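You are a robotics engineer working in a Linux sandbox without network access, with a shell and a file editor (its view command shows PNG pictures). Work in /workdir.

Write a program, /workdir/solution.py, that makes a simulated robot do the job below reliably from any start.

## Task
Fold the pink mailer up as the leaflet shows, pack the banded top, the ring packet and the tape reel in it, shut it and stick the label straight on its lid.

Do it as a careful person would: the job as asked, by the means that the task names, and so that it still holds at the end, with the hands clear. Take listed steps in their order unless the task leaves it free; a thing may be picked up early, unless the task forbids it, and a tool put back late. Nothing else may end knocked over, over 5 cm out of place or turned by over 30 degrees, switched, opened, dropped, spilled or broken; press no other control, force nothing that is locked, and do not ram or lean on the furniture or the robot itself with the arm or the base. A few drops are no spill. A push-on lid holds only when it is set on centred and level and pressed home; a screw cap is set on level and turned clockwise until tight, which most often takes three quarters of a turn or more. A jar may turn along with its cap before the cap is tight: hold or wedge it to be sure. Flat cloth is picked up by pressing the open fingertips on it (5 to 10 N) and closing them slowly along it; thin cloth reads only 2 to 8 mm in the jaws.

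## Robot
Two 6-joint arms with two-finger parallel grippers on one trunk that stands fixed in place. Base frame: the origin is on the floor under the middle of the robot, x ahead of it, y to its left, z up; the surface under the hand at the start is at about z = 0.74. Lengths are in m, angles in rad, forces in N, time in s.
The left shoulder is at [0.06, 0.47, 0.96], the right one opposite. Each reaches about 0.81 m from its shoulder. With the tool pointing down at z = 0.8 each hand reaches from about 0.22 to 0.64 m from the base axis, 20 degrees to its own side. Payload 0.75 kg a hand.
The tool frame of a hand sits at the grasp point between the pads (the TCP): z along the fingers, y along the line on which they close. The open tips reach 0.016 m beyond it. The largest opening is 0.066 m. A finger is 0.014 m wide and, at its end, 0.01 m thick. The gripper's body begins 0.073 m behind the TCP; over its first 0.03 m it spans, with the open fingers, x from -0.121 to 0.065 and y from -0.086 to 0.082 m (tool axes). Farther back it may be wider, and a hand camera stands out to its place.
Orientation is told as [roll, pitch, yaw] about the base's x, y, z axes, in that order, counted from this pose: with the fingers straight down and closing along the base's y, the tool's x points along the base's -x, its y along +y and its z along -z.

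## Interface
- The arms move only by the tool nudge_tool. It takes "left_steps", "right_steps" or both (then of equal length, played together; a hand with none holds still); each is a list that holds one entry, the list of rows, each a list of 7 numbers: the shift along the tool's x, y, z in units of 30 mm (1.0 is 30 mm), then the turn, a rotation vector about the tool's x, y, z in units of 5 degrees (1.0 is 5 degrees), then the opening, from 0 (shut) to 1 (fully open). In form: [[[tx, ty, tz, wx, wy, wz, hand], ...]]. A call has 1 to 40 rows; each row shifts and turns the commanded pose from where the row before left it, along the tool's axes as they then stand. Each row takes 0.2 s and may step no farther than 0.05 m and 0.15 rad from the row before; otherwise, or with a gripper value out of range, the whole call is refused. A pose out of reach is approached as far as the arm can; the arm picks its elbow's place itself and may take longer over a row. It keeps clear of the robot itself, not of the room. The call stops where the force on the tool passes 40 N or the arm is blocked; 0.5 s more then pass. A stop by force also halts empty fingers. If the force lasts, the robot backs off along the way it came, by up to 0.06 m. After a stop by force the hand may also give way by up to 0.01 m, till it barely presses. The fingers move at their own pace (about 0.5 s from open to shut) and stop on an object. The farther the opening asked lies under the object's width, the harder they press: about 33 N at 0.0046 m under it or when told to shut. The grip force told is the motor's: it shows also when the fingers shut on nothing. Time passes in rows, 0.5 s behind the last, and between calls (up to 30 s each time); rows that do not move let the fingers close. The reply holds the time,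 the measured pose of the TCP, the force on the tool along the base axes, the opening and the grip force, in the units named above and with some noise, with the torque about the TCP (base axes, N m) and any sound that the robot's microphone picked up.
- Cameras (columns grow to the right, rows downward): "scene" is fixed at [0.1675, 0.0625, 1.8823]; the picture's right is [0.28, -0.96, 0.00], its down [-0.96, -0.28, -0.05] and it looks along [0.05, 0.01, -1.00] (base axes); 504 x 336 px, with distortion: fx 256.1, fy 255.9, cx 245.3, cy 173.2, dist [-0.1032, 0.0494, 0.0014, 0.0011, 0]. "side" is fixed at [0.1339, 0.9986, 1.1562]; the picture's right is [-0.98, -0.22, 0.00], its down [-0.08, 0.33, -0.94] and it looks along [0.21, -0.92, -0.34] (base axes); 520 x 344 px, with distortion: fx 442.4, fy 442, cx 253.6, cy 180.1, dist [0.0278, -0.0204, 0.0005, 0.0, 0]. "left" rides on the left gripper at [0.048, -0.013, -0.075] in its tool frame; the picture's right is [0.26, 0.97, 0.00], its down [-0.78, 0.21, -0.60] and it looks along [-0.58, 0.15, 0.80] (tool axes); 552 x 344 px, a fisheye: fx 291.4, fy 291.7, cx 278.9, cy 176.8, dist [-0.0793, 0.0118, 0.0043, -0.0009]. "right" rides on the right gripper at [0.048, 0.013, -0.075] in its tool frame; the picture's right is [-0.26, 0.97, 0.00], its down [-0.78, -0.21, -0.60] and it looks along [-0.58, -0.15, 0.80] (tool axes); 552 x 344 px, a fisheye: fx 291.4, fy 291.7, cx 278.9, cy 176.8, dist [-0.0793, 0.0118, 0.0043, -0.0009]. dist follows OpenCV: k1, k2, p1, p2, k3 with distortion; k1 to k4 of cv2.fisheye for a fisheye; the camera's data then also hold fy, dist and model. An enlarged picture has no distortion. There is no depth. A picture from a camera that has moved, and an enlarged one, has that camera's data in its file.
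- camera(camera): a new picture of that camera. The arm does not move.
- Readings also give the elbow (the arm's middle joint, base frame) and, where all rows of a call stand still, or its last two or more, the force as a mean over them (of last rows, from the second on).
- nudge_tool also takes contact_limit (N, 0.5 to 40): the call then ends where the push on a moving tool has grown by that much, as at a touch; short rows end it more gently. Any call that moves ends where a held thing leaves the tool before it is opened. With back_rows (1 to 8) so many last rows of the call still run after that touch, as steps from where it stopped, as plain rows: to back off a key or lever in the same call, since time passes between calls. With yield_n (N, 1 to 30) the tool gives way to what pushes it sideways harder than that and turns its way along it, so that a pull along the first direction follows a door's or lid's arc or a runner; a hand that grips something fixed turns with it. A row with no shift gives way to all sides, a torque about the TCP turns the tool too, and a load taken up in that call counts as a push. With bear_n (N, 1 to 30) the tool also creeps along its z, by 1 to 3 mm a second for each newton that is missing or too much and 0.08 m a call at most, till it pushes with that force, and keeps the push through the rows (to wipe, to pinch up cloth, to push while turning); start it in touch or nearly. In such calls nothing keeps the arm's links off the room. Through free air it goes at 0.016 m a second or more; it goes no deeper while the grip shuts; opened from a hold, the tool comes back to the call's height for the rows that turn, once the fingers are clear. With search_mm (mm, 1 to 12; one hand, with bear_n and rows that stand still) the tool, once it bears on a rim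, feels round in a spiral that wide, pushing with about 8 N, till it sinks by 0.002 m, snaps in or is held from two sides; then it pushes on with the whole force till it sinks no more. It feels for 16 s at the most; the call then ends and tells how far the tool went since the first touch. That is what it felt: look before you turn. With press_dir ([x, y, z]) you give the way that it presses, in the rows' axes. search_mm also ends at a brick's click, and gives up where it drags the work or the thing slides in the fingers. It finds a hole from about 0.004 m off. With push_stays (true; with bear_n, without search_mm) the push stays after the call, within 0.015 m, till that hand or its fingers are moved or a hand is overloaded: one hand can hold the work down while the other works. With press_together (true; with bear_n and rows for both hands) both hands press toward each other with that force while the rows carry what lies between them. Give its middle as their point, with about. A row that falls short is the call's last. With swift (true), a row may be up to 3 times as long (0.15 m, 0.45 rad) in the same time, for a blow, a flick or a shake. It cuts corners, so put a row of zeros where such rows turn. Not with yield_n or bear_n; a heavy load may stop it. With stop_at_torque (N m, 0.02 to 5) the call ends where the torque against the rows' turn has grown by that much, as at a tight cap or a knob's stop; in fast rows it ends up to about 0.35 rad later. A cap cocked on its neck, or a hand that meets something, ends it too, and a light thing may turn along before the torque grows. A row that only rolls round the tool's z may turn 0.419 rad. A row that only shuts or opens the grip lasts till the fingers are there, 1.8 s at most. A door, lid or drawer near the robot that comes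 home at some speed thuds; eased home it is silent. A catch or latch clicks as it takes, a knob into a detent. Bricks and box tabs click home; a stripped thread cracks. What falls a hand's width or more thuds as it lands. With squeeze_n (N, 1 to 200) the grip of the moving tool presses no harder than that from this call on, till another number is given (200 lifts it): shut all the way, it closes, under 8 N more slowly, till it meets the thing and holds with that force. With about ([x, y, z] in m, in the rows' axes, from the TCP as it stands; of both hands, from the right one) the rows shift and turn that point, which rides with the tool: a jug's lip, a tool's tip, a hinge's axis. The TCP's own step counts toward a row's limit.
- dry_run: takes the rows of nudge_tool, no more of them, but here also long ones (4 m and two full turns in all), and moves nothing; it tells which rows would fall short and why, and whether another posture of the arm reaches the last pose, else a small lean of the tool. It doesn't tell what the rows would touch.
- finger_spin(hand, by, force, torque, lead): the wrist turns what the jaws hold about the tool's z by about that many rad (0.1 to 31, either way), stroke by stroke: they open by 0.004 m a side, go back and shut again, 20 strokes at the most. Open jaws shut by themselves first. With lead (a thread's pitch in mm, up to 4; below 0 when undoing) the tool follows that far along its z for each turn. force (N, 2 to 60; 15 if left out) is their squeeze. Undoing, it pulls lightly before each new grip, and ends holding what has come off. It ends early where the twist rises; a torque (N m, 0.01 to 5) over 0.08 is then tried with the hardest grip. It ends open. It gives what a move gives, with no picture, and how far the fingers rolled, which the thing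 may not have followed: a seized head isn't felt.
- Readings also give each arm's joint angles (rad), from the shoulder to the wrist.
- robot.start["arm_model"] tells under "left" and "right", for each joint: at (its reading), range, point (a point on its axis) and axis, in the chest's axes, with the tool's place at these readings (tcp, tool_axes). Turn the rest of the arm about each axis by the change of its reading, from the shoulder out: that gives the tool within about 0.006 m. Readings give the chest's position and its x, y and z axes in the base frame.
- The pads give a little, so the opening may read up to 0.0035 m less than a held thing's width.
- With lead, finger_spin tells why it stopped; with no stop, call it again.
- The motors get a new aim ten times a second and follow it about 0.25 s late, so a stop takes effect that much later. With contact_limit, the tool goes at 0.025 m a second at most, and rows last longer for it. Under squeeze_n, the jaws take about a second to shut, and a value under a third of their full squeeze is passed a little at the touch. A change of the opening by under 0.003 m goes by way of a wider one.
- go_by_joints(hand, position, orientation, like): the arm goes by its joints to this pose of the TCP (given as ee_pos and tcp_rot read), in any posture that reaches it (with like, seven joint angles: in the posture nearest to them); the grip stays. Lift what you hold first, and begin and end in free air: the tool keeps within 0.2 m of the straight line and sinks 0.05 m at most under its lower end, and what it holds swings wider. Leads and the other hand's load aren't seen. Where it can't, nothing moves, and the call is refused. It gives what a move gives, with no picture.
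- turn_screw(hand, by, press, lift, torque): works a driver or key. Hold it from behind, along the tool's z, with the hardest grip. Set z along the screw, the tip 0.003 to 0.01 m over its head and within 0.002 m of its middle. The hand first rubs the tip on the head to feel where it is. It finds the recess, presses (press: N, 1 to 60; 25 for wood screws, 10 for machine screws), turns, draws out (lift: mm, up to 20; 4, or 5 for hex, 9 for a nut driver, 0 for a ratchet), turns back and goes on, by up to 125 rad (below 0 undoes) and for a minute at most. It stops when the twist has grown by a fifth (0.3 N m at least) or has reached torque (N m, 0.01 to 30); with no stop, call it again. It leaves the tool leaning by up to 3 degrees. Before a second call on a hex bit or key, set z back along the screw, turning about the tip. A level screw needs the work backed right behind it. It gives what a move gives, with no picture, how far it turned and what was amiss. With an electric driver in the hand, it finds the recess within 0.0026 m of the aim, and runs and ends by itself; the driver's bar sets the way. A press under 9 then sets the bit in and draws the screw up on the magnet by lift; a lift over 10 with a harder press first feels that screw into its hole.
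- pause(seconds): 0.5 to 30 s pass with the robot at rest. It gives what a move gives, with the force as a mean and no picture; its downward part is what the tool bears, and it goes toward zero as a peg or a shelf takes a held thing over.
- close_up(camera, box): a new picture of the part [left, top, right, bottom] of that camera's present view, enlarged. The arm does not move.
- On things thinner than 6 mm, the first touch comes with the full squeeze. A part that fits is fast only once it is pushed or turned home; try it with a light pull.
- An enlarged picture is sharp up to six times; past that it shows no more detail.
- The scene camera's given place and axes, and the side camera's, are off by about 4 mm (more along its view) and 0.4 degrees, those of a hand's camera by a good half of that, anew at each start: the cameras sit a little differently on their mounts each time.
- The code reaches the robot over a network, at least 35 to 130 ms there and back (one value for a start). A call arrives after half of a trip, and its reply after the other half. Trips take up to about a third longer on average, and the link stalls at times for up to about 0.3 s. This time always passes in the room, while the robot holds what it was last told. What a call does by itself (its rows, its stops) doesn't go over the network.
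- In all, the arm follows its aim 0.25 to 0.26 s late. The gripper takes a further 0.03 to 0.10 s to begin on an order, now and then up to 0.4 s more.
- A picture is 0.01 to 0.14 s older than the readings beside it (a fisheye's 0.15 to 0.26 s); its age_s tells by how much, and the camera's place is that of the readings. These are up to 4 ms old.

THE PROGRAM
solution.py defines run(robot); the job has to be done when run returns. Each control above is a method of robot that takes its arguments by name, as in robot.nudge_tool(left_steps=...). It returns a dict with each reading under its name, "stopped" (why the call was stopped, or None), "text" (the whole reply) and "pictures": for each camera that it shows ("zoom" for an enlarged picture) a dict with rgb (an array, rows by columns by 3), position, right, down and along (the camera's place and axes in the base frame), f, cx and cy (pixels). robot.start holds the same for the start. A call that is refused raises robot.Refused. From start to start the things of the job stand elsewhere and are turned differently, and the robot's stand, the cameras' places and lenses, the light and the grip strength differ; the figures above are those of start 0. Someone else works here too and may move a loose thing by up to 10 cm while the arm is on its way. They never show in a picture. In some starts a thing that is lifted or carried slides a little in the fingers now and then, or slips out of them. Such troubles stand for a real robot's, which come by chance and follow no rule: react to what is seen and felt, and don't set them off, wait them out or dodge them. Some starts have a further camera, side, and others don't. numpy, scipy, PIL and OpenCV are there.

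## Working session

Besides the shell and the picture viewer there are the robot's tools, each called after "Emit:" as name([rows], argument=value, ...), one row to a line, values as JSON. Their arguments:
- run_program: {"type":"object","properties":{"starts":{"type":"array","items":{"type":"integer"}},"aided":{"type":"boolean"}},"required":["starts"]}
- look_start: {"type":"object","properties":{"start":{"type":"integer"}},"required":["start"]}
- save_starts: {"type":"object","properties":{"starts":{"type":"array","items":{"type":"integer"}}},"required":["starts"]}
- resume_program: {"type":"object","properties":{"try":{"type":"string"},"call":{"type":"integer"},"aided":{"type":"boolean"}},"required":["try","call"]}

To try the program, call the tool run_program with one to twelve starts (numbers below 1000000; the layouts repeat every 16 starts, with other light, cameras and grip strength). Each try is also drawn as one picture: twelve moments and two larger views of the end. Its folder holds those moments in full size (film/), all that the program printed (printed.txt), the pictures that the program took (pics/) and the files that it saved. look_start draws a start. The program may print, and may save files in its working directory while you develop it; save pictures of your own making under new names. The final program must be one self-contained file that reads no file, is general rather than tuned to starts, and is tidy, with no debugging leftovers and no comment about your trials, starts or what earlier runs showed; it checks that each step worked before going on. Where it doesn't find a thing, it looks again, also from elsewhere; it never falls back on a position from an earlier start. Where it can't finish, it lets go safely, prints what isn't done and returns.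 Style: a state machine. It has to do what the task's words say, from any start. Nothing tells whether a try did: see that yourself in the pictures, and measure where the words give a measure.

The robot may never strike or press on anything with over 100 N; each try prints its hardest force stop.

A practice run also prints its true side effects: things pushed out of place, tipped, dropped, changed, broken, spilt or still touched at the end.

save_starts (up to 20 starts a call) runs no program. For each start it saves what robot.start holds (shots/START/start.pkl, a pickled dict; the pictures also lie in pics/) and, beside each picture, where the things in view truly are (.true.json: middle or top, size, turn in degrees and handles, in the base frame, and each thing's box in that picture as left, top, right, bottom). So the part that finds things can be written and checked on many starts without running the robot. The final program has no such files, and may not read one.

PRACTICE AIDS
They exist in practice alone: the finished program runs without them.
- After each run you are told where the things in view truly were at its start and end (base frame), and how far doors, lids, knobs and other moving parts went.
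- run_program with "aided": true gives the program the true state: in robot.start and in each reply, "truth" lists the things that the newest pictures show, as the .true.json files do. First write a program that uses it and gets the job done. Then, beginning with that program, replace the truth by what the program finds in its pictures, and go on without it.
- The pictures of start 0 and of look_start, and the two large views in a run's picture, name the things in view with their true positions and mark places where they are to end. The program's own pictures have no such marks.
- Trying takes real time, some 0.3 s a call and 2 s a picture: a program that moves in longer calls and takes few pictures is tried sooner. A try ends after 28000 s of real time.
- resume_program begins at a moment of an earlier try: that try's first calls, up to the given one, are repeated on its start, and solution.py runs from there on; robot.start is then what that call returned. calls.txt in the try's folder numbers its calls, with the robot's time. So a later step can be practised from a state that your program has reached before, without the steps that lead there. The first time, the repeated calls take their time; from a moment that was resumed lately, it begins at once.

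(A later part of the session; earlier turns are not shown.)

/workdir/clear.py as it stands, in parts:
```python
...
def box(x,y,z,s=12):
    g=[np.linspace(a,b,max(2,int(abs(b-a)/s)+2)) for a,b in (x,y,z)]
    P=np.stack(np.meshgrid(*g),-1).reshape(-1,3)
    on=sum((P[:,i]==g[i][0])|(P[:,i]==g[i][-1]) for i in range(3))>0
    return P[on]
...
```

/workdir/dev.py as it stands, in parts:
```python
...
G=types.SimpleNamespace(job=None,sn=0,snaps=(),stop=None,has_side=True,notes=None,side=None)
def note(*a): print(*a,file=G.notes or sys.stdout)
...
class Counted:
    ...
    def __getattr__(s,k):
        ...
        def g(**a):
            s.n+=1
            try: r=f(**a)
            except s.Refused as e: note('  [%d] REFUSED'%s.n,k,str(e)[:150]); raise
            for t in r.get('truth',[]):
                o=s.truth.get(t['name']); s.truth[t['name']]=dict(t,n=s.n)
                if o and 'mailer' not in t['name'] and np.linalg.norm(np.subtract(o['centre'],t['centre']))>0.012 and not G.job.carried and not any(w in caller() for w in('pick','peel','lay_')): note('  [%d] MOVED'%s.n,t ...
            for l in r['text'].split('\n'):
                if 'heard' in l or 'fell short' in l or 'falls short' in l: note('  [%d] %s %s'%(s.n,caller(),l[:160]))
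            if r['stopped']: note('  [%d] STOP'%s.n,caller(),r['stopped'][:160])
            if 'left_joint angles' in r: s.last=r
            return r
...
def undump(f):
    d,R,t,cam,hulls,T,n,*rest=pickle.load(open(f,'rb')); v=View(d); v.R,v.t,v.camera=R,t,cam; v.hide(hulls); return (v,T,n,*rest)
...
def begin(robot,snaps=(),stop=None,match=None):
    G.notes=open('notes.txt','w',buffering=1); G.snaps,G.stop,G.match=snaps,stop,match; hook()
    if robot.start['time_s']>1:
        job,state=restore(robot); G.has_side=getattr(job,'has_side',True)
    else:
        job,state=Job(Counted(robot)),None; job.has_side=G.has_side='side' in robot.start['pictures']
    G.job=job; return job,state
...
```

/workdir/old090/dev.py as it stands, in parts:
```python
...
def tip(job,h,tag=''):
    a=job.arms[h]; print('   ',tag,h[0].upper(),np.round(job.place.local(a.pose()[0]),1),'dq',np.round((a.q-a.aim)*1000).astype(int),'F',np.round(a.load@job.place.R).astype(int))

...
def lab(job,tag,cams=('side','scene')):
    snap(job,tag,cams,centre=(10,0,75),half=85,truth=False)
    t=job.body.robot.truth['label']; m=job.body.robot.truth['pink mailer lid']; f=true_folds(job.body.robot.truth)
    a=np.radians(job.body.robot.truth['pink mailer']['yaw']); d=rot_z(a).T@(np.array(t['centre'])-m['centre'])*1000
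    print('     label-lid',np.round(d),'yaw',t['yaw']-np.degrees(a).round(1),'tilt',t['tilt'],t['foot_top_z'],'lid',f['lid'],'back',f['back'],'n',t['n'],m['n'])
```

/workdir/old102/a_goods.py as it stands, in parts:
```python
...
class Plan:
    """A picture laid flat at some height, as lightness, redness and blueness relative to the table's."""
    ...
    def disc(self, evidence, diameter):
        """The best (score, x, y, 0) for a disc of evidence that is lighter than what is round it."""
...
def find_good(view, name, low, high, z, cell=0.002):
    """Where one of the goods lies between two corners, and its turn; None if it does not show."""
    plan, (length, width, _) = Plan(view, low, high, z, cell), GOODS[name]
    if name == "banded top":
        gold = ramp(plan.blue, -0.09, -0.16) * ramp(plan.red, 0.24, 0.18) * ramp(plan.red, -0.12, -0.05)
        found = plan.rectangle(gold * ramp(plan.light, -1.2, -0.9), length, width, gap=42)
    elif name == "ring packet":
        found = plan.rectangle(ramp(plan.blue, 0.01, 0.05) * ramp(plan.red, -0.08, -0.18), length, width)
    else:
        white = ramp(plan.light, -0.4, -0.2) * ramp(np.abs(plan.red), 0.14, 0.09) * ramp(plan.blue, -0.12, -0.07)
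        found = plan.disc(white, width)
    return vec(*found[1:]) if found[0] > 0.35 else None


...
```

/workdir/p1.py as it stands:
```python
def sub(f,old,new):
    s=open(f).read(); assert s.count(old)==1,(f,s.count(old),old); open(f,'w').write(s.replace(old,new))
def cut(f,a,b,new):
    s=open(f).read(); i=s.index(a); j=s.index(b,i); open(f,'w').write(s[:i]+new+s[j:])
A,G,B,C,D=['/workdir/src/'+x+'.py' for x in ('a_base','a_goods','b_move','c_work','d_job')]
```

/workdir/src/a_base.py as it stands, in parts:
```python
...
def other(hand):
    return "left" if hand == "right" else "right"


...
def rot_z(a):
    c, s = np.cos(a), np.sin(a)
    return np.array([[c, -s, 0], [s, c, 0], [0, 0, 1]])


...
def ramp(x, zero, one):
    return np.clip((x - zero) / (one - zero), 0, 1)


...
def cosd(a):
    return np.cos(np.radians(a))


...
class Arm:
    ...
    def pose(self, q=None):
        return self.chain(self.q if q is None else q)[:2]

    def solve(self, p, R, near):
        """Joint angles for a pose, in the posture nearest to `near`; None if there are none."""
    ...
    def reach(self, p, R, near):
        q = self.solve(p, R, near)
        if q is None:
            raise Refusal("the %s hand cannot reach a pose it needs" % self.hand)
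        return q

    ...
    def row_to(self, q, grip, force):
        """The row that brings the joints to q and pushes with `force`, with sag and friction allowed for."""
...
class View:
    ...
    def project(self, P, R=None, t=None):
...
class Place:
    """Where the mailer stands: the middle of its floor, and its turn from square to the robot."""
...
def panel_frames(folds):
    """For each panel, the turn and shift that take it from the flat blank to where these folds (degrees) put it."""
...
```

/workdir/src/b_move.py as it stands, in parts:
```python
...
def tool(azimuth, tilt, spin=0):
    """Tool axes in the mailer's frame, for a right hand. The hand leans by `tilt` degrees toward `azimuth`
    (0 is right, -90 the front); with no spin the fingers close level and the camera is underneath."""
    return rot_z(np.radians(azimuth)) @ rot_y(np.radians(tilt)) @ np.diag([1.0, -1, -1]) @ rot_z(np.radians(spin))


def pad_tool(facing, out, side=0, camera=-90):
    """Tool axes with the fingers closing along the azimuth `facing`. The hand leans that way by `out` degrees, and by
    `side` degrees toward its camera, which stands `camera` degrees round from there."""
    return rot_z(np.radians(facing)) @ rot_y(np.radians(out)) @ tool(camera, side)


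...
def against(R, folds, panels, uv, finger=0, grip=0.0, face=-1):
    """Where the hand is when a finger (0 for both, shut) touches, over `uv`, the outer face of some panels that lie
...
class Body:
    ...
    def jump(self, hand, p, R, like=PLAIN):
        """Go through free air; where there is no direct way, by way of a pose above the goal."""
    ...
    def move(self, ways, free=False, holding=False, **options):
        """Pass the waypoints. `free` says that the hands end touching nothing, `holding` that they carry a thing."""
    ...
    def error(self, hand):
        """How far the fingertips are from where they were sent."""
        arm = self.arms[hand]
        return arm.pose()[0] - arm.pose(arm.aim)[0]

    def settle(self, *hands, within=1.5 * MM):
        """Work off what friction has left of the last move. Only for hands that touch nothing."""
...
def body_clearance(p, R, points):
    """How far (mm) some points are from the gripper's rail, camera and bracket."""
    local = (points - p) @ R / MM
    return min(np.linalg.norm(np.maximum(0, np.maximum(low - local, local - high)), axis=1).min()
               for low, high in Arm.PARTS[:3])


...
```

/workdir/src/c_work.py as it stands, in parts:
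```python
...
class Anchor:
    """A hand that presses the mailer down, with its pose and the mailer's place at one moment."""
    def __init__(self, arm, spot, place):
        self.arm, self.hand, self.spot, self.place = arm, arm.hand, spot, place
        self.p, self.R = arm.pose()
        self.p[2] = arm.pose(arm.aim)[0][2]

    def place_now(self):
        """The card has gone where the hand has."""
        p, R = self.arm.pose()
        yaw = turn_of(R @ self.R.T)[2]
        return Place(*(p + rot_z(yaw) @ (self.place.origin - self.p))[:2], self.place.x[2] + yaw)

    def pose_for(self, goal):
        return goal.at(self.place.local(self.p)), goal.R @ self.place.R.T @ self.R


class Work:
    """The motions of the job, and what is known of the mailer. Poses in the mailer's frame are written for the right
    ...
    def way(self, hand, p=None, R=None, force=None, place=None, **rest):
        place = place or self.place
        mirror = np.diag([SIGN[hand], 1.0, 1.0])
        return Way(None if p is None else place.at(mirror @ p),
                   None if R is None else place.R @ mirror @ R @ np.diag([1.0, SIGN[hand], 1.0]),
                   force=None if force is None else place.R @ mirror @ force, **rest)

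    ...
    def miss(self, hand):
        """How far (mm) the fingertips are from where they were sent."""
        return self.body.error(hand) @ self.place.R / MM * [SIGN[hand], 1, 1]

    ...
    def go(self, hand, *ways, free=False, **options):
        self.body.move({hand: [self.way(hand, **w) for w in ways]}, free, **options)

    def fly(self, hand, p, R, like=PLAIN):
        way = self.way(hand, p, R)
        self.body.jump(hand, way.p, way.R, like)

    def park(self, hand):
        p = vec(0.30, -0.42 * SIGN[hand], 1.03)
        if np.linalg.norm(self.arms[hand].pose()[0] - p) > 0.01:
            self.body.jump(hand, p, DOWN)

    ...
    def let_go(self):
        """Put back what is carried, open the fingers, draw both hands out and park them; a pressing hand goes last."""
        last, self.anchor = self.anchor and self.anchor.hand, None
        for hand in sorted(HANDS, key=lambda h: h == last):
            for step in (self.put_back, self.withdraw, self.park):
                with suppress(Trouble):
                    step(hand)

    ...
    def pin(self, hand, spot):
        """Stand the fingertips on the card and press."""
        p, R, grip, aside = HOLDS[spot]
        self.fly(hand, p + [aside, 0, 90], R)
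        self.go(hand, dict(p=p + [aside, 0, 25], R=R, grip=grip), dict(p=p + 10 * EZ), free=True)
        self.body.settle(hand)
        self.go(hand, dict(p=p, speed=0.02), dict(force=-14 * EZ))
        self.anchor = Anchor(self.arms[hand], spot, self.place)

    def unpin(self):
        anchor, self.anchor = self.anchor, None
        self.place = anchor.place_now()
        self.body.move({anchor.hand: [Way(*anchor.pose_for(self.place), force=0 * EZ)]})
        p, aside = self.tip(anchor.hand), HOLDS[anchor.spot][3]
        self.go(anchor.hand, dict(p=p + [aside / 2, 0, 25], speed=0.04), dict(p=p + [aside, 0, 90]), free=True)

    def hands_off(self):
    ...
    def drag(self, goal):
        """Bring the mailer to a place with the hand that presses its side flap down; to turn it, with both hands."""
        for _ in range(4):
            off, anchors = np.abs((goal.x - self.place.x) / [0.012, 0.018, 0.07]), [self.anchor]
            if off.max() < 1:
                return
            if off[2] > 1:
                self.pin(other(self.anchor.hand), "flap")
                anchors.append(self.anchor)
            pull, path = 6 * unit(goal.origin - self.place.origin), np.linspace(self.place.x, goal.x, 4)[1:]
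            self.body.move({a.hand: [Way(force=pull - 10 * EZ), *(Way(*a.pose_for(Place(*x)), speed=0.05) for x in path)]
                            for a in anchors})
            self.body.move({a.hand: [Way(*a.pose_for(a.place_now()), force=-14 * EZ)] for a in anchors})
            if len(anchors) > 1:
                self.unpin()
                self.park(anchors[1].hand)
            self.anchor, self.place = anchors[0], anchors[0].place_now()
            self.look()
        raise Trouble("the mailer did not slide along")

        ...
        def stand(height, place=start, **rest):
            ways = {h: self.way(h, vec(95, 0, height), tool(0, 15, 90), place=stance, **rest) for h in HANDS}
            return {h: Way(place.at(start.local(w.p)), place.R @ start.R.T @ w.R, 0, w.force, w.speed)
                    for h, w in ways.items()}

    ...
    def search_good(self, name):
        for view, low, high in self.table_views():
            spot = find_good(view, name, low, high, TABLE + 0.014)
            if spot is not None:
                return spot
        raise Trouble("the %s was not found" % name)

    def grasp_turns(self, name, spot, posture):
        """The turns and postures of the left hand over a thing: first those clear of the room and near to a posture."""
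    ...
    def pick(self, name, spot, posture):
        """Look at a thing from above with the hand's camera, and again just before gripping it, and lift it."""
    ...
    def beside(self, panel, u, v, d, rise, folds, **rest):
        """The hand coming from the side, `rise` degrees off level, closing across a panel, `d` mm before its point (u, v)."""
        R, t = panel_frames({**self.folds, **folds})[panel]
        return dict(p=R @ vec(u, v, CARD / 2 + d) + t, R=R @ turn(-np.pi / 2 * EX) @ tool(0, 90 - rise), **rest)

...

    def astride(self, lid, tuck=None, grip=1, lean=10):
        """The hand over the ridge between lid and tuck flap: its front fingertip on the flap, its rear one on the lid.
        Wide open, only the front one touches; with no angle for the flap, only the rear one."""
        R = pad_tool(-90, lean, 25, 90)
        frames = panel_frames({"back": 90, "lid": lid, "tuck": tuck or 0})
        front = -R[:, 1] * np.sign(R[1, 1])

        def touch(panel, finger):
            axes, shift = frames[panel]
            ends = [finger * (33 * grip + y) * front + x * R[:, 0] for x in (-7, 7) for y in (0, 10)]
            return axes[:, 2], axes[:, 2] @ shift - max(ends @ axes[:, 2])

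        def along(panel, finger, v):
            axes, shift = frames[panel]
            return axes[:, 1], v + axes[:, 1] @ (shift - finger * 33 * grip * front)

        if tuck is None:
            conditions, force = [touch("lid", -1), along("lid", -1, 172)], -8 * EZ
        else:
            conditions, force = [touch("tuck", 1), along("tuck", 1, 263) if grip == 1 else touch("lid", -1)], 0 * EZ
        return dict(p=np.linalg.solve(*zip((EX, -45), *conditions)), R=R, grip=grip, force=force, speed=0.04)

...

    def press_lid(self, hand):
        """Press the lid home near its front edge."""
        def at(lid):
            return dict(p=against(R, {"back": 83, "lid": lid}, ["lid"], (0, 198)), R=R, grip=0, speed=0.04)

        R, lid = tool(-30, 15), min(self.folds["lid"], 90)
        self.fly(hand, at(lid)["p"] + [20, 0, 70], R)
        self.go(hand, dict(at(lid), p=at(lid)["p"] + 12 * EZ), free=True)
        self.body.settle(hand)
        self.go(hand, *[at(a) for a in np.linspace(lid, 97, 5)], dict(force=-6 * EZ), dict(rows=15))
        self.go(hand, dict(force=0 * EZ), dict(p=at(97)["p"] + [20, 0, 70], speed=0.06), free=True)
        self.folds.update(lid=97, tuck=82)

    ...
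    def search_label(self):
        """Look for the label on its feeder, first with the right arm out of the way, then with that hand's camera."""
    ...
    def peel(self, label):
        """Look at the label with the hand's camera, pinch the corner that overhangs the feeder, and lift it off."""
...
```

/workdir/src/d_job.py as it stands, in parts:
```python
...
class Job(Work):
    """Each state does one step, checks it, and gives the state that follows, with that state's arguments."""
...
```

View /workdir/v/a.png

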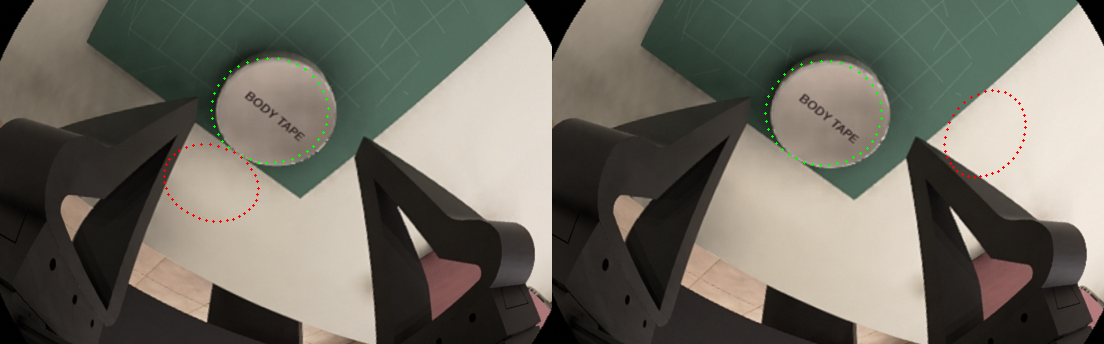

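```bash
cd /workdir; cat > t34.py <<'EOF'
from dev import *
import glob
for f in sorted(glob.glob('runs/09[6-9]*/v*_pick.pkl')+glob.glob('runs/10*/v*_pick.pkl')):
    try: v,T,n,*r=undump(f)
    except Exception as e: continue
    t=T.get('tape reel')
    if not t or v.camera!='left': continue
    c=np.array(t['centre'])
    q=v.project(c)
    if np.linalg.norm(v.t[:2]-c[:2])>0.075 or c[2]>0.77: continue
    plan=Plan(v,c[:2]-0.09,c[:2]+0.09,TABLE+0.02,MM)
    out=[]
    for lo,hi in((-0.4,-0.2),(-0.8,-0.5)):
        white = ramp(plan.light, lo,hi) * ramp(np.abs(plan.red), 0.14, 0.09) * ramp(plan.blue, -0.12, -0.07)
        sc=[]
        plan.peak=lambda s:(sc.append(s),(0,0,0))[1]
        plan.disc(white,50); s=sc[0]
        x,y=np.meshgrid(plan.xs,plan.ys,indexing='ij'); near=np.hypot(x-c[0],y-c[1])<0.015
        out+=[s[near].max(),s[~near].max()]
    i=len(plan.xs)//2
    print(f[5:],'h%.0f'%((v.t[2]-TABLE)*1000),'z%.3f'%c[2],np.round(out,2),'light %.2f red %.2f blue %.2f'%tuple(np.median(a[i-15:i+15,i-15:i+15]) for a in(plan.light,plan.red,plan.blue)))
EOF
python t34.py
```

```text
096_start49/v051_pick.pkl h202 z0.750 [0.64 0.3  0.73 0.32] light -0.07 red 0.04 blue -0.03
096_start49/v055_pick.pkl h120 z0.750 [0.6  0.33 0.69 0.34] light -0.03 red 0.02 blue -0.00
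096_start54/v349_pick.pkl h204 z0.757 [0.03 0.37 0.03 0.44] light -1.38 red 0.03 blue -0.00
096_start54/v366_pick.pkl h205 z0.757 [0.94 0.4  0.95 0.46] light 0.05 red 0.01 blue 0.02
096_start54/v369_pick.pkl h131 z0.757 [0.89 0.37 0.93 0.37] light -0.09 red 0.04 blue -0.00
101_start61/v326_pick.pkl h200 z0.757 [0.01 0.34 0.01 0.52] light -1.31 red 0.02 blue -0.02
101_start61/v343_pick.pkl h201 z0.757 [0.95 0.38 0.95 0.43] light 0.12 red 0.00 blue 0.01
101_start61/v347_pick.pkl h128 z0.757 [0.91 0.37 0.93 0.46] light 0.01 red 0.01 blue 0.00
101_start62/v051_pick.pkl h201 z0.750 [0.54 0.35 0.74 0.35] light -0.19 red 0.06 blue -0.01
101_start62/v054_pick.pkl h120 z0.750 [0.53 0.35 0.69 0.39] light -0.11 red 0.04 blue 0.00
101_start65/v051_pick.pkl h206 z0.750 [0.39 0.33 0.6  0.33] light -0.22 red 0.06 blue -0.03
101_start65/v056_pick.pkl h124 z0.750 [0.5  0.33 0.67 0.34] light -0.08 red 0.03 blue -0.00
101_start66/v369_pick.pkl h204 z0.757 [0.95 0.4  0.95 0.45] light 0.08 red 0.00 blue 0.01
101_start66/v373_pick.pkl h130 z0.757 [0.87 0.46 0.92 0.5 ] light -0.13 red 0.04 blue -0.01
101_start67/v309_pick.pkl h201 z0.757 [0.93 0.36 0.95 0.39] light -0.02 red 0.02 blue -0.00
101_start67/v312_pick.pkl h128 z0.757 [0.88 0.38 0.93 0.38] light -0.12 red 0.03 blue 0.00
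102_start72/v334_pick.pkl h206 z0.757 [0.94 0.4  0.94 0.41] light 0.09 red -0.00 blue 0.03
102_start72/v337_pick.pkl h133 z0.757 [0.88 0.43 0.9  0.43] light 0.01 red 0.01 blue 0.01
102_start73/v339_pick.pkl h205 z0.757 [0.94 0.42 0.95 0.43] light 0.03 red 0.01 blue 0.02
102_start73/v342_pick.pkl h130 z0.757 [0.9  0.37 0.94 0.38] light -0.03 red 0.02 blue 0.01
102_start74/v328_pick.pkl h203 z0.757 [0.94 0.4  0.95 0.4 ] light 0.01 red 0.02 blue 0.00
102_start74/v331_pick.pkl h133 z0.757 [0.65 0.4  0.89 0.46] light -0.26 red 0.04 blue -0.00
102_start75/v330_pick.pkl h208 z0.757 [0.94 0.42 0.95 0.42] light 0.01 red 0.02 blue 0.01
102_start75/v334_pick.pkl h133 z0.757 [0.22 0.43 0.78 0.43] light -0.38 red 0.05 blue -0.01
102_start75/v346_pick.pkl h208 z0.757 [0.94 0.36 0.95 0.36] light -0.01 red 0.02 blue 0.01
102_start75/v350_pick.pkl h133 z0.757 [0.19 0.42 0.77 0.43] light -0.39 red 0.05 blue -0.01
102_start75/v361_pick.pkl h208 z0.757 [0.93 0.35 0.95 0.35] light -0.01 red 0.02 blue 0.01
102_start75/v365_pick.pkl h134 z0.757 [0.2  0.43 0.79 0.43] light -0.39 red 0.05 blue -0.01
102_start75/v376_pick.pkl h207 z0.757 [0.94 0.37 0.95 0.37] light -0.00 red 0.02 blue 0.01
102_start75/v380_pick.pkl h133 z0.757 [0.23 0.43 0.8  0.43] light -0.39 red 0.05 blue -0.01
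102_start76/v387_pick.pkl h199 z0.757 [0.94 0.36 0.95 0.42] light 0.03 red 0.02 blue 0.01
102_start76/v390_pick.pkl h128 z0.757 [0.64 0.43 0.9  0.5 ] light -0.17 red 0.03 blue 0.00
102_start77/v300_pick.pkl h200 z0.757 [0.02 0.5  0.02 0.51] light -1.39 red -0.00 blue -0.02
102_start77/v317_pick.pkl h200 z0.757 [0.94 0.43 0.94 0.46] light 0.07 red 0.01 blue 0.01
102_start77/v320_pick.pkl h128 z0.757 [0.73 0.45 0.87 0.49] light -0.14 red 0.03 blue -0.00
102_start78/v051_pick.pkl h208 z0.750 [0.46 0.37 0.58 0.37] light -0.08 red 0.02 blue -0.00
102_start78/v054_pick.pkl h126 z0.750 [0.57 0.38 0.64 0.39] light -0.01 red 0.01 blue 0.01
102_start79/v420_pick.pkl h206 z0.757 [0.94 0.41 0.95 0.47] light 0.05 red 0.01 blue 0.02
102_start79/v423_pick.pkl h132 z0.757 [0.86 0.41 0.91 0.42] light -0.12 red 0.03 blue -0.00
102_start80/v324_pick.pkl h210 z0.757 [0.93 0.46 0.95 0.56] light -0.02 red 0.01 blue 0.01
102_start80/v328_pick.pkl h137 z0.757 [0.77 0.38 0.93 0.54] light -0.04 red 0.03 blue 0.00
102_start80/v341_pick.pkl h210 z0.757 [0.94 0.41 0.95 0.53] light -0.01 red 0.01 blue 0.00
102_start80/v344_pick.pkl h137 z0.757 [0.77 0.41 0.92 0.54] light -0.03 red 0.03 blue 0.00
102_start80/v356_pick.pkl h209 z0.757 [0.93 0.43 0.95 0.52] light -0.01 red 0.01 blue 0.01
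102_start80/v359_pick.pkl h138 z0.757 [0.72 0.39 0.92 0.54] light -0.06 red 0.02 blue 0.01
102_start80/v371_pick.pkl h209 z0.757 [0.93 0.43 0.95 0.53] light -0.01 red 0.01 blue 0.01
102_start80/v374_pick.pkl h137 z0.757 [0.72 0.39 0.92 0.54] light -0.06 red 0.02 blue 0.00
102_start81/v051_pick.pkl h199 z0.750 [0.56 0.3  0.66 0.3 ] light -0.05 red 0.03 blue -0.01
102_start81/v054_pick.pkl h117 z0.750 [0.56 0.34 0.63 0.35] light 0.00 red 0.01 blue 0.00
102_start81/v343_pick.pkl h199 z0.757 [0.13 0.37 0.14 0.37] light -1.17 red 0.03 blue -0.04
102_start81/v361_pick.pkl h199 z0.757 [0.94 0.48 0.95 0.48] light 0.05 red 0.01 blue 0.02
102_start81/v364_pick.pkl h127 z0.757 [0.88 0.43 0.91 0.43] light 0.01 red 0.01 blue 0.00
102_start83/v330_pick.pkl h204 z0.757 [0.94 0.36 0.95 0.38] light 0.01 red 0.01 blue -0.00
102_start83/v334_pick.pkl h131 z0.757 [0.85 0.38 0.91 0.39] light -0.17 red 0.02 blue 0.00
```

```bash
cd /workdir; cat > ex3.py <<'EOF'
from dev import *
import copy
def dry(b,hand,ways):
    arm=b.arms[hand]; keep=copy.deepcopy(arm.__dict__)
    steps=b.plan({hand:ways})[hand]; rows=[arm.row_to(*s) for s in steps]; arm.__dict__.update(keep)
    return b.robot.dry_run(**{hand+'_steps':[rows[:40]]})['text'],len(rows)
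def main(robot):
    job=Job(robot); b=job.body; job.place=Place(0.355,0.03,0); job.folds={}
    job.park('right'); job.park('left')
    for x,y in((0.251,0.37),(0.265,0.3)):
      p=vec(x,y,TABLE+0.012)
      b.jump('left',p+0.12*EZ,DOWN)
      for yaw in range(-180,180,30):
        R=rot_z(np.radians(yaw))@DOWN
        try: t,n=dry(b,'left',[Way(p+0.12*EZ,R,1,speed=0.2),Way(p,speed=0.05)][:1]+[Way(p,speed=0.1)])
        except Exception as e: t,n=repr(e),0
        print(x,yaw,'%.0f'%body_clearance(p,R,BASE_EDGE),n,t[:330].replace('\n',' '))
    job.park('left')
    for lab in(Place(0.275,-0.325,0),Place(0.275,-0.425,0),Place(0.275,-0.325,np.radians(-8)),Place(0.265,-0.275,0)):
      for az in(0,10,20):
        R, p = tool(az, 60, 90), vec(*LABEL_PINCH, 75)
        e=job.way('right',p-60*R[:,2]+[0,-15,45],R,place=lab)
        try:
            b.jump('right',e.p,e.R,SIDE_ON)
            w=job.way('right',p+[35,-8,4],R,place=lab); w2=job.way('right',p,R,place=lab)
            t,n=dry(b,'right',[w,w2])
        except Exception as ex: t,n=repr(ex),0
        print(lab.x,az,'%.0f %.0f'%(body_clearance(w.p,w.R,BASE_EDGE),body_clearance(w2.p,w2.R,BASE_EDGE)),n,t[:330].replace('\n',' '))
EOF
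cp solution.py stub.py; cat > solution.py <<'EOF'
import sys; sys.path.insert(0,'/workdir')
from ex3 import main
def run(robot): main(robot)
EOF
```

```text
(no output)
```

Emit:
run_program(starts=[83])

```text
start 83: the program ran to its end; ended at 26 s after 51 calls; force stops 0; side effects: none; picture: runs/103_start83/film.png
truly, at the start (base frame, m): pink mailer middle [0.327, -0.014, 0.741], turned -125.0 degrees; banded top middle [0.421, 0.354, 0.757], turned -90.0 degrees; pink mailer inside top [0.33, -0.016, 0.743], turned -125.0 degrees; ring packet middle [0.439, 0.49, 0.748], turned -4.0 degrees; tape reel middle [0.275, 0.341, 0.757], turned -94.0 degrees; label middle [0.324, -0.325, 0.815], turned -90.0 degrees; pink mailer right outer wall middle [0.258, -0.112, 0.741], turned to -0.0 degrees (shut 90.0, open 0.0); pink mailer front wall middle [0.257, 0.035, 0.741], turned to -0.0 degrees (shut 90.0, open 0.0); pink mailer right front ear middle [0.2, -0.048, 0.741], turned to -0.0 degrees (shut 90.0, open 0.0); small green board middle [0.352, 0.36, 0.744], turned -94.0 degrees; pink mailer right wall top middle [0.235, -0.144, 0.741], turned to 0.0 degrees (shut 90.0, open 0.0); pink mailer back wall middle [0.397, -0.063, 0.741], turned to -0.0 degrees (shut 90.0, open 0.0); pink mailer right back ear middle [0.337, -0.145, 0.741], turned to 0.0 degrees (shut 90.0, open 0.0); pink mailer right inner wall middle [0.212, -0.176, 0.741], turned to 0.0 degrees (shut 90.0, open 0.0); pink mailer left front ear middle [0.317, 0.118, 0.741], turned to -0.0 degrees (shut 90.0, open 0.0); pink mailer left outer wall middle [0.396, 0.084, 0.741], turned to -0.0 degrees (shut 90.0, open 0.0)
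truly, at the end (base frame, m): pink mailer middle [0.327, -0.014, 0.741], turned -125.0 degrees; banded top middle [0.421, 0.354, 0.757], turned -90.0 degrees; pink mailer inside top [0.33, -0.016, 0.743], turned -125.0 degrees; ring packet middle [0.439, 0.49, 0.748], turned -4.0 degrees; tape reel middle [0.275, 0.341, 0.757], turned -94.0 degrees; label middle [0.324, -0.325, 0.815], turned -90.0 degrees; label feeder middle [0.365, -0.325, 0.777], turned -90.0 degrees; pink mailer right inner wall middle [0.212, -0.176, 0.741], turned to 0.0 degrees (shut 90.0, open 0.0); pink mailer right wall top middle [0.235, -0.144, 0.741], turned to 0.0 degrees (shut 90.0, open 0.0); pink mailer right back ear middle [0.337, -0.145, 0.741], turned to 0.0 degrees (shut 90.0, open 0.0); pink mailer right outer wall middle [0.258, -0.112, 0.741], turned to -0.0 degrees (shut 90.0, open 0.0); pink mailer right lid wing middle [0.408, -0.191, 0.741], turned to 0.0 degrees (shut 90.0, open 0.0); small green board middle [0.352, 0.36, 0.744], turned -94.0 degrees; pink mailer right front ear middle [0.2, -0.048, 0.741], turned to -0.0 degrees (shut 90.0, open 0.0); pink mailer back wall middle [0.397, -0.063, 0.741], turned to -0.0 degrees (shut 90.0, open 0.0); pink mailer lid middle [0.466, -0.112, 0.741], turned to -0.0 degrees (shut 90.0, open 0.0)
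truly, parts that move: pink mailer right outer wall turns from 90 (shut) to 0 (open) degrees: -0 at the start, -0 to -0 on the way, -0 at the end; pink mailer front wall turns from 90 (shut) to 0 (open) degrees: -0 at the start, -0 to -0 on the way, -0 at the end; pink mailer right front ear turns from 90 (shut) to 0 (open) degrees: -0 at the start, -0 to -0 on the way, -0 at the end; pink mailer right wall top turns from 90 (shut) to 0 (open) degrees: 0 at the start, 0 to 0 on the way, 0 at the end; pink mailer back wall turns from 90 (shut) to 0 (open) degrees: -0 at the start, -0 to -0 on the way, -0 at the end; pink mailer right back ear turns from 90 (shut) to 0 (open) degrees: 0 at the start, 0 to 0 on the way, 0 at the end; pink mailer right inner wall turns from 90 (shut) to 0 (open) degrees: 0 at the start, 0 to 0 on the way, 0 at the end; pink mailer left front ear turns from 90 (shut) to 0 (open) degrees: -0 at the start, -0 to -0 on the way, -0 at the end
0.251 -180 32 41 every row is in reach
0.251 -150 10 36 every row is in reach
0.251 -120 8 30 every row is in reach
0.251 -90 8 24 every row is in reach
0.251 -60 8 18 every row is in reach
0.251 -30 7 12 every row is in reach
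0.251 0 9 7 every row is in reach
0.251 30 7 12 every row is in reach
0.251 60 8 18 every row is in reach
0.251 90 8 24 every row is in reach
0.251 120 8 30 every row is in reach
0.251 150 10 0 Trouble('a hand cannot follow its path')
0.265 -180 32 41 every row is in reach
0.265 -150 18 36 every row is in reach
0.265 -120 8 30 every row is in reach
0.265 -90 8 24 every row is in reach
0.265 -60 8 18 every row is in reach
0.265 -30 16 12 every row is in reach
0.265 0 20 7 every row is in reach
0.265 30 16 12 every row is in reach
0.265 60 8 18 every row is in reach
0.265 90 8 24 every row is in reach
0.265 120 8 30 every row is in reach
0.265 150 18 0 Trouble('a hand cannot follow its path')
[ 0.275 -0.325  0.   ] 0 9 3 8 every row is in reach
[ 0.275 -0.325  0.   ] 10 5 11 8 every row is in reach
[ 0.275 -0.325  0.   ] 20 22 29 8 every row is in reach
[ 0.275 -0.425  0.   ] 0 9 3 8 every row is in reach
[ 0.275 -0.425  0.   ] 10 5 11 8 every row is in reach
[ 0.275 -0.425  0.   ] 20 22 29 8 every row is in reach
[ 0.275 -0.325 -0.14 ] 0 0 1 8 right hand would fall short: row 4, 5 (row 4: the arm would meet the robot's body; short by 0.015 m and 0.017 rad; another posture of the arm reaches the last pose)
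[ 0.275 -0.325 -0.14 ] 10 5 5 8 right hand would fall short: row 5 (row 5: the arm would meet the robot's body; short by 0.004 m and 0.0 rad; another posture of the arm reaches the last pose)
[ 0.275 -0.325 -0.14 ] 20 7 12 8 every row is in reach
[ 0.265 -0.275  0.   ] 0 4 3 8 every row is in reach
[ 0.265 -0.275  0.   ] 10 8 4 8 every row is in reach
[ 0.265 -0.275  0.   ] 20 13 19 8 every row is in reach
```

```bash
cd /workdir; python - <<'EOF'
from p1 import *
sub('dev.py',"""            if r['stopped']: note(""","""            rows=max([len(a[k][0]) for k in('left_steps','right_steps') if k in a] or [0])
            if k=='nudge_tool' and not r['stopped'] and r['time_s']-s.last['time_s']<0.2*rows+0.3: note('  [%d] SHORT'%s.n,rows,r['text'][:700])
            if r['stopped']: note(""")
EOF
cat > ex3.py <<'EOF'
from dev import *
def main(robot):
    job,_=begin(robot); G.notes=None; b=job.body; job.place=Place(0.368,0.032,0); job.folds={'back':85,'front':90,'left outer':90,'right outer':90,'left top':90,'right top':90,'left inner':90,'right inner':90}
    job.park('right'); job.park('left')
    try:
        name='tape reel'; spot=job.search_good(name)
        arm=job.arms['left']; beside = job.way("left", vec(200, -40, 145), pad_tool(0, 0, -12, 90), speed=0.1)
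        posture = arm.reach(beside.p, beside.R, CAMERA_AHEAD)
        print([(round(np.degrees(y)),q) for y,q in job.grasp_turns(name,spot,posture)[:3]])
        job.pick(name,spot,posture)
    except Trouble as t: print('T',t)
    print(arm.q,arm.pose())
    job.let_go()
    try: job.peel(job.search_label())
    except Trouble as t: print('T',t)
    print(job.arms['right'].pose(),b.error('right'))
EOF
```

```text
(no output)
```

Emit:
run_program(starts=[80,74], aided=true)

```text
start 80: the program ran to its end; ended at 46 s after 24 calls; force stops 0; side effects: order label is still touched; picture: runs/104_start80/film.png
truly, at the start (base frame, m): pink mailer middle [0.26, 0.005, 0.741], turned -114.0 degrees; banded top middle [0.398, 0.374, 0.757], turned -94.0 degrees; pink mailer inside top [0.264, 0.003, 0.743], turned -114.0 degrees; ring packet middle [0.309, 0.486, 0.748], turned 176.0 degrees; tape reel middle [0.251, 0.37, 0.757], turned -98.0 degrees; label middle [0.276, -0.337, 0.815], turned -91.0 degrees; small green board middle [0.329, 0.384, 0.744], turned -98.0 degrees; pink mailer back wall middle [0.339, -0.03, 0.741], turned to -0.0 degrees (shut 90.0, open 0.0); pink mailer right back ear middle [0.296, -0.122, 0.741], turned to 0.0 degrees (shut 90.0, open 0.0); pink mailer right outer wall middle [0.211, -0.105, 0.741], turned to -0.0 degrees (shut 90.0, open 0.0); pink mailer left back ear middle [0.379, 0.063, 0.741], turned to 0.0 degrees (shut 90.0, open 0.0); pink mailer front wall middle [0.183, 0.04, 0.741], turned to -0.0 degrees (shut 90.0, open 0.0); pink mailer lid middle [0.415, -0.064, 0.741], turned to -0.0 degrees (shut 90.0, open 0.0); pink mailer left outer wall middle [0.309, 0.115, 0.741], turned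 to -0.0 degrees (shut 90.0, open 0.0); pink mailer right front ear middle [0.142, -0.053, 0.741], turned to -0.0 degrees (shut 90.0, open 0.0); pink mailer right wall top middle [0.195, -0.141, 0.741], turned to 0.0 degrees (shut 90.0, open 0.0)
truly, at the end (base frame, m): pink mailer middle [0.26, 0.005, 0.741], turned -114.0 degrees; banded top middle [0.398, 0.374, 0.757], turned -94.0 degrees; pink mailer inside top [0.264, 0.003, 0.743], turned -114.0 degrees; ring packet middle [0.309, 0.486, 0.748], turned 176.0 degrees; tape reel middle [0.251, 0.37, 0.757], turned -98.0 degrees; label middle [0.281, -0.341, 0.888], turned -94.0 degrees; label feeder middle [0.316, -0.338, 0.777], turned -91.0 degrees; pink mailer right inner wall middle [0.179, -0.176, 0.741], turned to 0.0 degrees (shut 90.0, open 0.0); pink mailer right wall top middle [0.195, -0.141, 0.741], turned to 0.0 degrees (shut 90.0, open 0.0); pink mailer right lid wing middle [0.374, -0.154, 0.741], turned to 0.0 degrees (shut 90.0, open 0.0); pink mailer right back ear middle [0.296, -0.122, 0.741], turned to 0.0 degrees (shut 90.0, open 0.0); small green board middle [0.329, 0.384, 0.744], turned -98.0 degrees; pink mailer right outer wall middle [0.211, -0.105, 0.741], turned to -0.0 degrees (shut 90.0, open 0.0); pink mailer lid middle [0.415, -0.064, 0.741], turned to -0.0 degrees (shut 90.0, open 0.0); pink mailer left inner wall middle [0.342, 0.186, 0.741], turned to 0.0 degrees (shut 90.0, open 0.0); pink mailer back wall middle [0.339, -0.03, 0.741], turned to -0.0 degrees (shut 90.0, open 0.0)
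truly, parts that move: pink mailer back wall turns from 90 (shut) to 0 (open) degrees: -0 at the start, -0 to -0 on the way, -0 at the end; pink mailer right back ear turns from 90 (shut) to 0 (open) degrees: 0 at the start, 0 to 0 on the way, 0 at the end; pink mailer right outer wall turns from 90 (shut) to 0 (open) degrees: -0 at the start, -0 to -0 on the way, -0 at the end; pink mailer left back ear turns from 90 (shut) to 0 (open) degrees: 0 at the start, 0 to 0 on the way, 0 at the end; pink mailer front wall turns from 90 (shut) to 0 (open) degrees: -0 at the start, -0 to -0 on the way, -0 at the end; pink mailer lid turns from 90 (shut) to 0 (open) degrees: -0 at the start, -0 to -0 on the way, -0 at the end; pink mailer left outer wall turns from 90 (shut) to 0 (open) degrees: -0 at the start, -0 to -0 on the way, -0 at the end; pink mailer right front ear turns from 90 (shut) to 0 (open) degrees: -0 at the start, -0 to -0 on the way, -0 at the end
[(195, array([ 0.5  ,  0.204,  2.59 , -0.   ,  0.348, -2.379])), (180, array([ 0.5  ,  0.204,  2.59 , -0.   ,  0.348, -2.641])), (210, array([ 0.5  ,  0.204,  2.59 , -0.   ,  0.348, -2.118]))]
  find tape reel left [0.256 0.364 0.   ] [0.251, 0.37, 0.757]
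  find tape reel left [0.217 0.315 0.   ] [0.251, 0.37, 0.757]
T the tape reel has been moved
[ 0.494  0.051  2.574  0.002  0.511 -2.388] (array([0.257, 0.364, 0.78 ]), array([[ 0.966,  0.258,  0.004],
       [ 0.258, -0.966, -0.004],
       [ 0.003,  0.005, -1.   ]]))
(array([ 0.246, -0.352,  0.907]), array([[-0.996,  0.037,  0.083],
       [ 0.091,  0.5  ,  0.861],
       [-0.01 ,  0.865, -0.502]])) [ 0.002 -0.001  0.007]

start 74: the program ran to its end; ended at 38 s after 20 calls; force stops 0; side effects: order label is still touched; picture: runs/104_start74/film.png
truly, at the start (base frame, m): pink mailer middle [0.326, 0.057, 0.741], turned -69.0 degrees; banded top middle [0.422, 0.396, 0.757], turned -81.0 degrees; pink mailer inside top [0.33, 0.059, 0.743], turned -69.0 degrees; ring packet middle [0.268, 0.511, 0.748], turned -83.0 degrees; tape reel middle [0.279, 0.359, 0.757], turned -85.0 degrees; label middle [0.275, -0.325, 0.815], turned -90.0 degrees; pink mailer front wall middle [0.247, 0.027, 0.741], turned to -0.0 degrees (shut 90.0, open 0.0); pink mailer right front ear middle [0.284, -0.068, 0.741], turned to -0.0 degrees (shut 90.0, open 0.0); pink mailer right outer wall middle [0.369, -0.055, 0.741], turned to -0.0 degrees (shut 90.0, open 0.0); pink mailer left front ear middle [0.211, 0.122, 0.741], turned to -0.0 degrees (shut 90.0, open 0.0); pink mailer back wall middle [0.406, 0.088, 0.741], turned to -0.0 degrees (shut 90.0, open 0.0); pink mailer left outer wall middle [0.283, 0.169, 0.741], turned to -0.0 degrees (shut 90.0, open 0.0); pink mailer right wall top middle [0.384, -0.092, 0.741], turned to 0.0 degrees (shut 90.0, open 0.0); pink mailer right back ear middle [0.441, -0.007, 0.741], turned to 0.0 degrees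 (shut 90.0, open 0.0); small green board middle [0.352, 0.39, 0.744], turned -85.0 degrees; pink mailer left back ear middle [0.368, 0.182, 0.741], turned to 0.0 degrees (shut 90.0, open 0.0)
truly, at the end (base frame, m): pink mailer middle [0.326, 0.057, 0.741], turned -69.0 degrees; banded top middle [0.422, 0.396, 0.757], turned -81.0 degrees; pink mailer inside top [0.33, 0.059, 0.743], turned -69.0 degrees; ring packet middle [0.268, 0.511, 0.748], turned -83.0 degrees; tape reel middle [0.279, 0.359, 0.757], turned -85.0 degrees; label middle [0.277, -0.325, 0.878], turned -89.0 degrees; label feeder middle [0.315, -0.324, 0.777], turned -91.0 degrees; small green board middle [0.352, 0.39, 0.744], turned -85.0 degrees; pink mailer right inner wall middle [0.398, -0.128, 0.741], turned to 0.0 degrees (shut 90.0, open 0.0); pink mailer right front ear middle [0.284, -0.068, 0.741], turned to -0.0 degrees (shut 90.0, open 0.0); pink mailer right wall top middle [0.384, -0.092, 0.741], turned to 0.0 degrees (shut 90.0, open 0.0); pink mailer left inner wall middle [0.255, 0.243, 0.741], turned to 0.0 degrees (shut 90.0, open 0.0); pink mailer right outer wall middle [0.369, -0.055, 0.741], turned to -0.0 degrees (shut 90.0, open 0.0); pink mailer left wall top middle [0.269, 0.207, 0.741], turned to 0.0 degrees (shut 90.0, open 0.0); pink mailer left back ear middle [0.368, 0.182, 0.741], turned to 0.0 degrees (shut 90.0, open 0.0); pink mailer left outer wall middle [0.283, 0.169, 0.741], turned to -0.0 degrees (shut 90.0, open 0.0)
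truly, parts that move: pink mailer front wall turns from 90 (shut) to 0 (open) degrees: -0 at the start, -0 to -0 on the way, -0 at the end; pink mailer right front ear turns from 90 (shut) to 0 (open) degrees: -0 at the start, -0 to -0 on the way, -0 at the end; pink mailer right outer wall turns from 90 (shut) to 0 (open) degrees: -0 at the start, -0 to -0 on the way, -0 at the end; pink mailer left front ear turns from 90 (shut) to 0 (open) degrees: -0 at the start, -0 to -0 on the way, -0 at the end; pink mailer back wall turns from 90 (shut) to 0 (open) degrees: -0 at the start, -0 to -0 on the way, -0 at the end; pink mailer left outer wall turns from 90 (shut) to 0 (open) degrees: -0 at the start, -0 to -0 on the way, -0 at the end; pink mailer right wall top turns from 90 (shut) to 0 (open) degrees: 0 at the start, 0 to 0 on the way, 0 at the end; pink mailer right back ear turns from 90 (shut) to 0 (open) degrees: 0 at the start, 0 to 0 on the way, 0 at the end
[(330, array([ 0.436,  0.27 ,  2.449, -0.   ,  0.423, -0.088])), (345, array([ 0.436,  0.27 ,  2.449, -0.   ,  0.423,  0.174])), (0, array([ 0.436,  0.27 ,  2.449, -0.   ,  0.423,  0.436]))]
  find tape reel left [0.272 0.354 0.   ] [0.279, 0.359, 0.757]
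T the tape reel is not where it was
[ 0.454  0.206  2.084 -0.023  1.196 -0.056] (array([0.307, 0.355, 0.841]), array([[-0.816,  0.498, -0.294],
       [ 0.47 ,  0.867,  0.167],
       [ 0.338, -0.002, -0.941]]))
  [19] STOP peel stopped in row 17 (right hand): the held thing left the tool; the commanded pose is now the measured one
(array([ 0.248, -0.338,  0.897]), array([[-1.   , -0.002, -0.02 ],
       [-0.018,  0.503,  0.864],
       [ 0.008,  0.864, -0.503]])) [-0.001  0.001 -0.003]
```

```bash
cd /workdir; python - <<'EOF'
from p1 import *
sub(G,"""        white = ramp(plan.light, -0.4, -0.2) * ramp""","""        shadow = 0.35 * (view.camera in HANDS)
        white = ramp(plan.light + shadow, -0.4, -0.2) * ramp""")
sub(C,"""        self.p, self.R = arm.pose()
        self.p[2] = arm.pose(arm.aim)[0][2]
""","""        self.p, self.R = arm.pose()
""")
sub(C,"""        self.go(hand, dict(p=p, speed=0.02), dict(force=-14 * EZ))
        self.anchor = Anchor(self.arms[hand], spot, self.place)
""","""        self.go(hand, dict(p=p, speed=0.02), dict(force=-14 * EZ))
        self.anchor = Anchor(self.arms[hand], spot, self.place)
        if abs(self.miss(hand)[2]) > 2:
            self.bear(self.anchor)

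    def bear(self, *anchors):
        \"\"\"Press with the full force from where the fingertips truly stand.\"\"\"
        poses = {a.hand: a.arm.pose() for a in anchors}
        self.body.move({h: [Way(p + 3 * MM * EZ, R, force=-14 * EZ), Way(p)] for h, (p, R) in poses.items()})
""")
sub(C,"""            self.body.move({a.hand: [Way(*a.pose_for(a.place_now()), force=-14 * EZ)] for a in anchors})
""","""            self.bear(*anchors)
""")
cut(C,"    def astride(self","    def press_lid(self",'''    def astride(self, lid, tuck=None, lean=30, wedge=False):
        """The hand over the ridge between lid and tuck flap, with its front fingertip on the flap. As a wedge it has its
        rear one on the lid too; with no angle for the flap, only that."""
        R = pad_tool(-90, lean, 25, 90)
        frames = panel_frames({"back": 90, "lid": lid, "tuck": tuck or 0})
        front = -R[:, 1] * np.sign(R[1, 1])

        # Each condition is a linear equation in the hand's place and its opening.
        def touch(panel, finger):
            axes, shift = frames[panel]
            ends = [finger * y * front + x * R[:, 0] for x in (-7, 7) for y in (0, 10)]
            return [*axes[:, 2], finger * 33 * front @ axes[:, 2]], axes[:, 2] @ shift - max(ends @ axes[:, 2])

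        def along(panel, finger, v):
            axes, shift = frames[panel]
            return [*axes[:, 1], finger * 33 * front @ axes[:, 1]], v + axes[:, 1] @ shift

        wide = (0, 0, 0, 1), 1
        if tuck is None:
            conditions, force = [touch("lid", -1), along("lid", -1, 178), wide], -8 * EZ
        else:
            conditions = [touch("tuck", 1), along("tuck", 1, 263), touch("lid", -1) if wedge else wide]
            force = frames["tuck"][0] @ vec(0, lid / 40, np.interp(tuck, [60, 115], [0, 5]))
        *p, grip = np.linalg.solve(*zip(((1, 0, 0, 0), -45), *conditions))
        return dict(p=vec(*p), R=R, grip=grip, force=force, speed=0.04)

    def tuck_in(self, hand):
        """Steer the tuck flap in behind the front wall with one fingertip, which draws the lid along, while the other hand
        backs the box. Then press the lid down with the other fingertip."""
        stop, R = other(hand), tool(25, 60)
        behind = against(R, {"back": 88}, ["back"], (55, 79))
        self.fly(stop, behind + [100, 10, 70], R)
        self.go(stop, dict(p=behind + [50, 12, 15], R=R, grip=0), dict(p=behind + [0, 8, 0]), free=True)
        self.body.settle(stop)
        self.go(stop, dict(p=behind, speed=0.02))
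        lid, tuck = self.folds["lid"] + self.folds["back"] - 90, self.folds["tuck"]
        first = dict(self.astride(lid, tuck), force=0 * EZ)
        first["p"][1] += 73 * cosd(self.folds["back"])
        self.fly(hand, first["p"] + [30, 0, 45], first["R"])
        self.go(hand, dict(first, p=first["p"] + 12 * EZ), free=True)
        self.body.settle(hand)
        rolled = vec(np.clip(lid + 16, 16, 36), 106)
        self.go(hand, first, *[self.astride(*angles) for angles in np.linspace((lid, tuck), rolled, 5)[1:]])
        self.go(hand, *[self.astride(*angles) for angles in ((rolled[0] + 8, 115), (42, 118))])
        self.go(hand, *[self.astride(*angles) for angles in ((49, 118), (56, 116))])
        self.go(hand, self.astride(57, 115, wedge=True), dict(rows=2))
        self.go(hand, *[self.astride(a, lean=lean) for a, lean in ((63, 12), (72, -5), (82, -20), (94, -20))], dict(rows=10))
        self.go(hand, dict(force=0 * EZ), dict(p=self.tip(hand) + [20, 0, 60]), dict(p=vec(120, -36, 170), speed=0.12), free=True)
        self.go(stop, dict(p=behind + [10, 7, 0]), dict(p=behind + [100, 10, 70]), free=True)
        self.folds.update(lid=95, tuck=82)

''')
EOF
cat > t35.py <<'EOF'
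from dev import *
w=Work.__new__(Work)
for a in [(2,54),(18,106),(26,115),(42,118),(49,118),(56,116),(49,57)]:
    d=w.astride(*a); print(a,d['p'],d['grip'],d['force'])
d=w.astride(57,115,wedge=True); print(d['p'],d['grip'])
for a,l in((63,12),(72,-5),(82,-20),(94,-20)): d=w.astride(a,lean=l); f=-d['R'][:,1]*np.sign(d['R'][1,1]); print(a,d['p'],'front',d['p']+33*f)
EOF
python t35.py; python rehearse.py 2>&1 | tail -15
```

```text
(2, 54) [-45.     42.879 221.293] 1.0 [ 0.    -0.041  0.028]
(18, 106) [-45.      7.899 159.506] 1.0 [ 0.     1.965 -3.719]
(26, 115) [-45.      3.934 143.597] 1.0 [ 0.     3.477 -3.652]
(42, 118) [-45.     -5.084 120.016] 1.0 [ 0.     4.339 -2.697]
(49, 118) [-45.     -7.756 109.67 ] 1.0 [ 0.     4.596 -2.318]
(56, 116) [-45.    -10.763  99.415] 1.0 [ 0.     4.756 -2.082]
(49, 57) [-45.    -39.954 147.227] 1.0 [ 0.    -1.178 -0.338]
[-45.    -18.17   94.284] 0.7729015256691457
63 [-45.    -31.34   96.273] front [-45.    -63.619  89.412]
72 [-45.    -35.635  98.695] front [-45.    -68.51  101.571]
82 [-45.    -36.387  99.864] front [-45.    -67.397 111.15 ]
94 [-45.    -38.24   90.044] front [-45.    -69.25  101.331]
ok 0.18 -0.05 -0.33
ok 0.25 -0.05 -0.33
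    enter_fork<tip_blank right [ 0.58  1.16  0.87 -1.88 -0.87  2.78] reach 0.572
ok 0.25 0.07 -0.215
ok 0.18 0.07 -0.215
ok 0.2 0.0 -0.378
```

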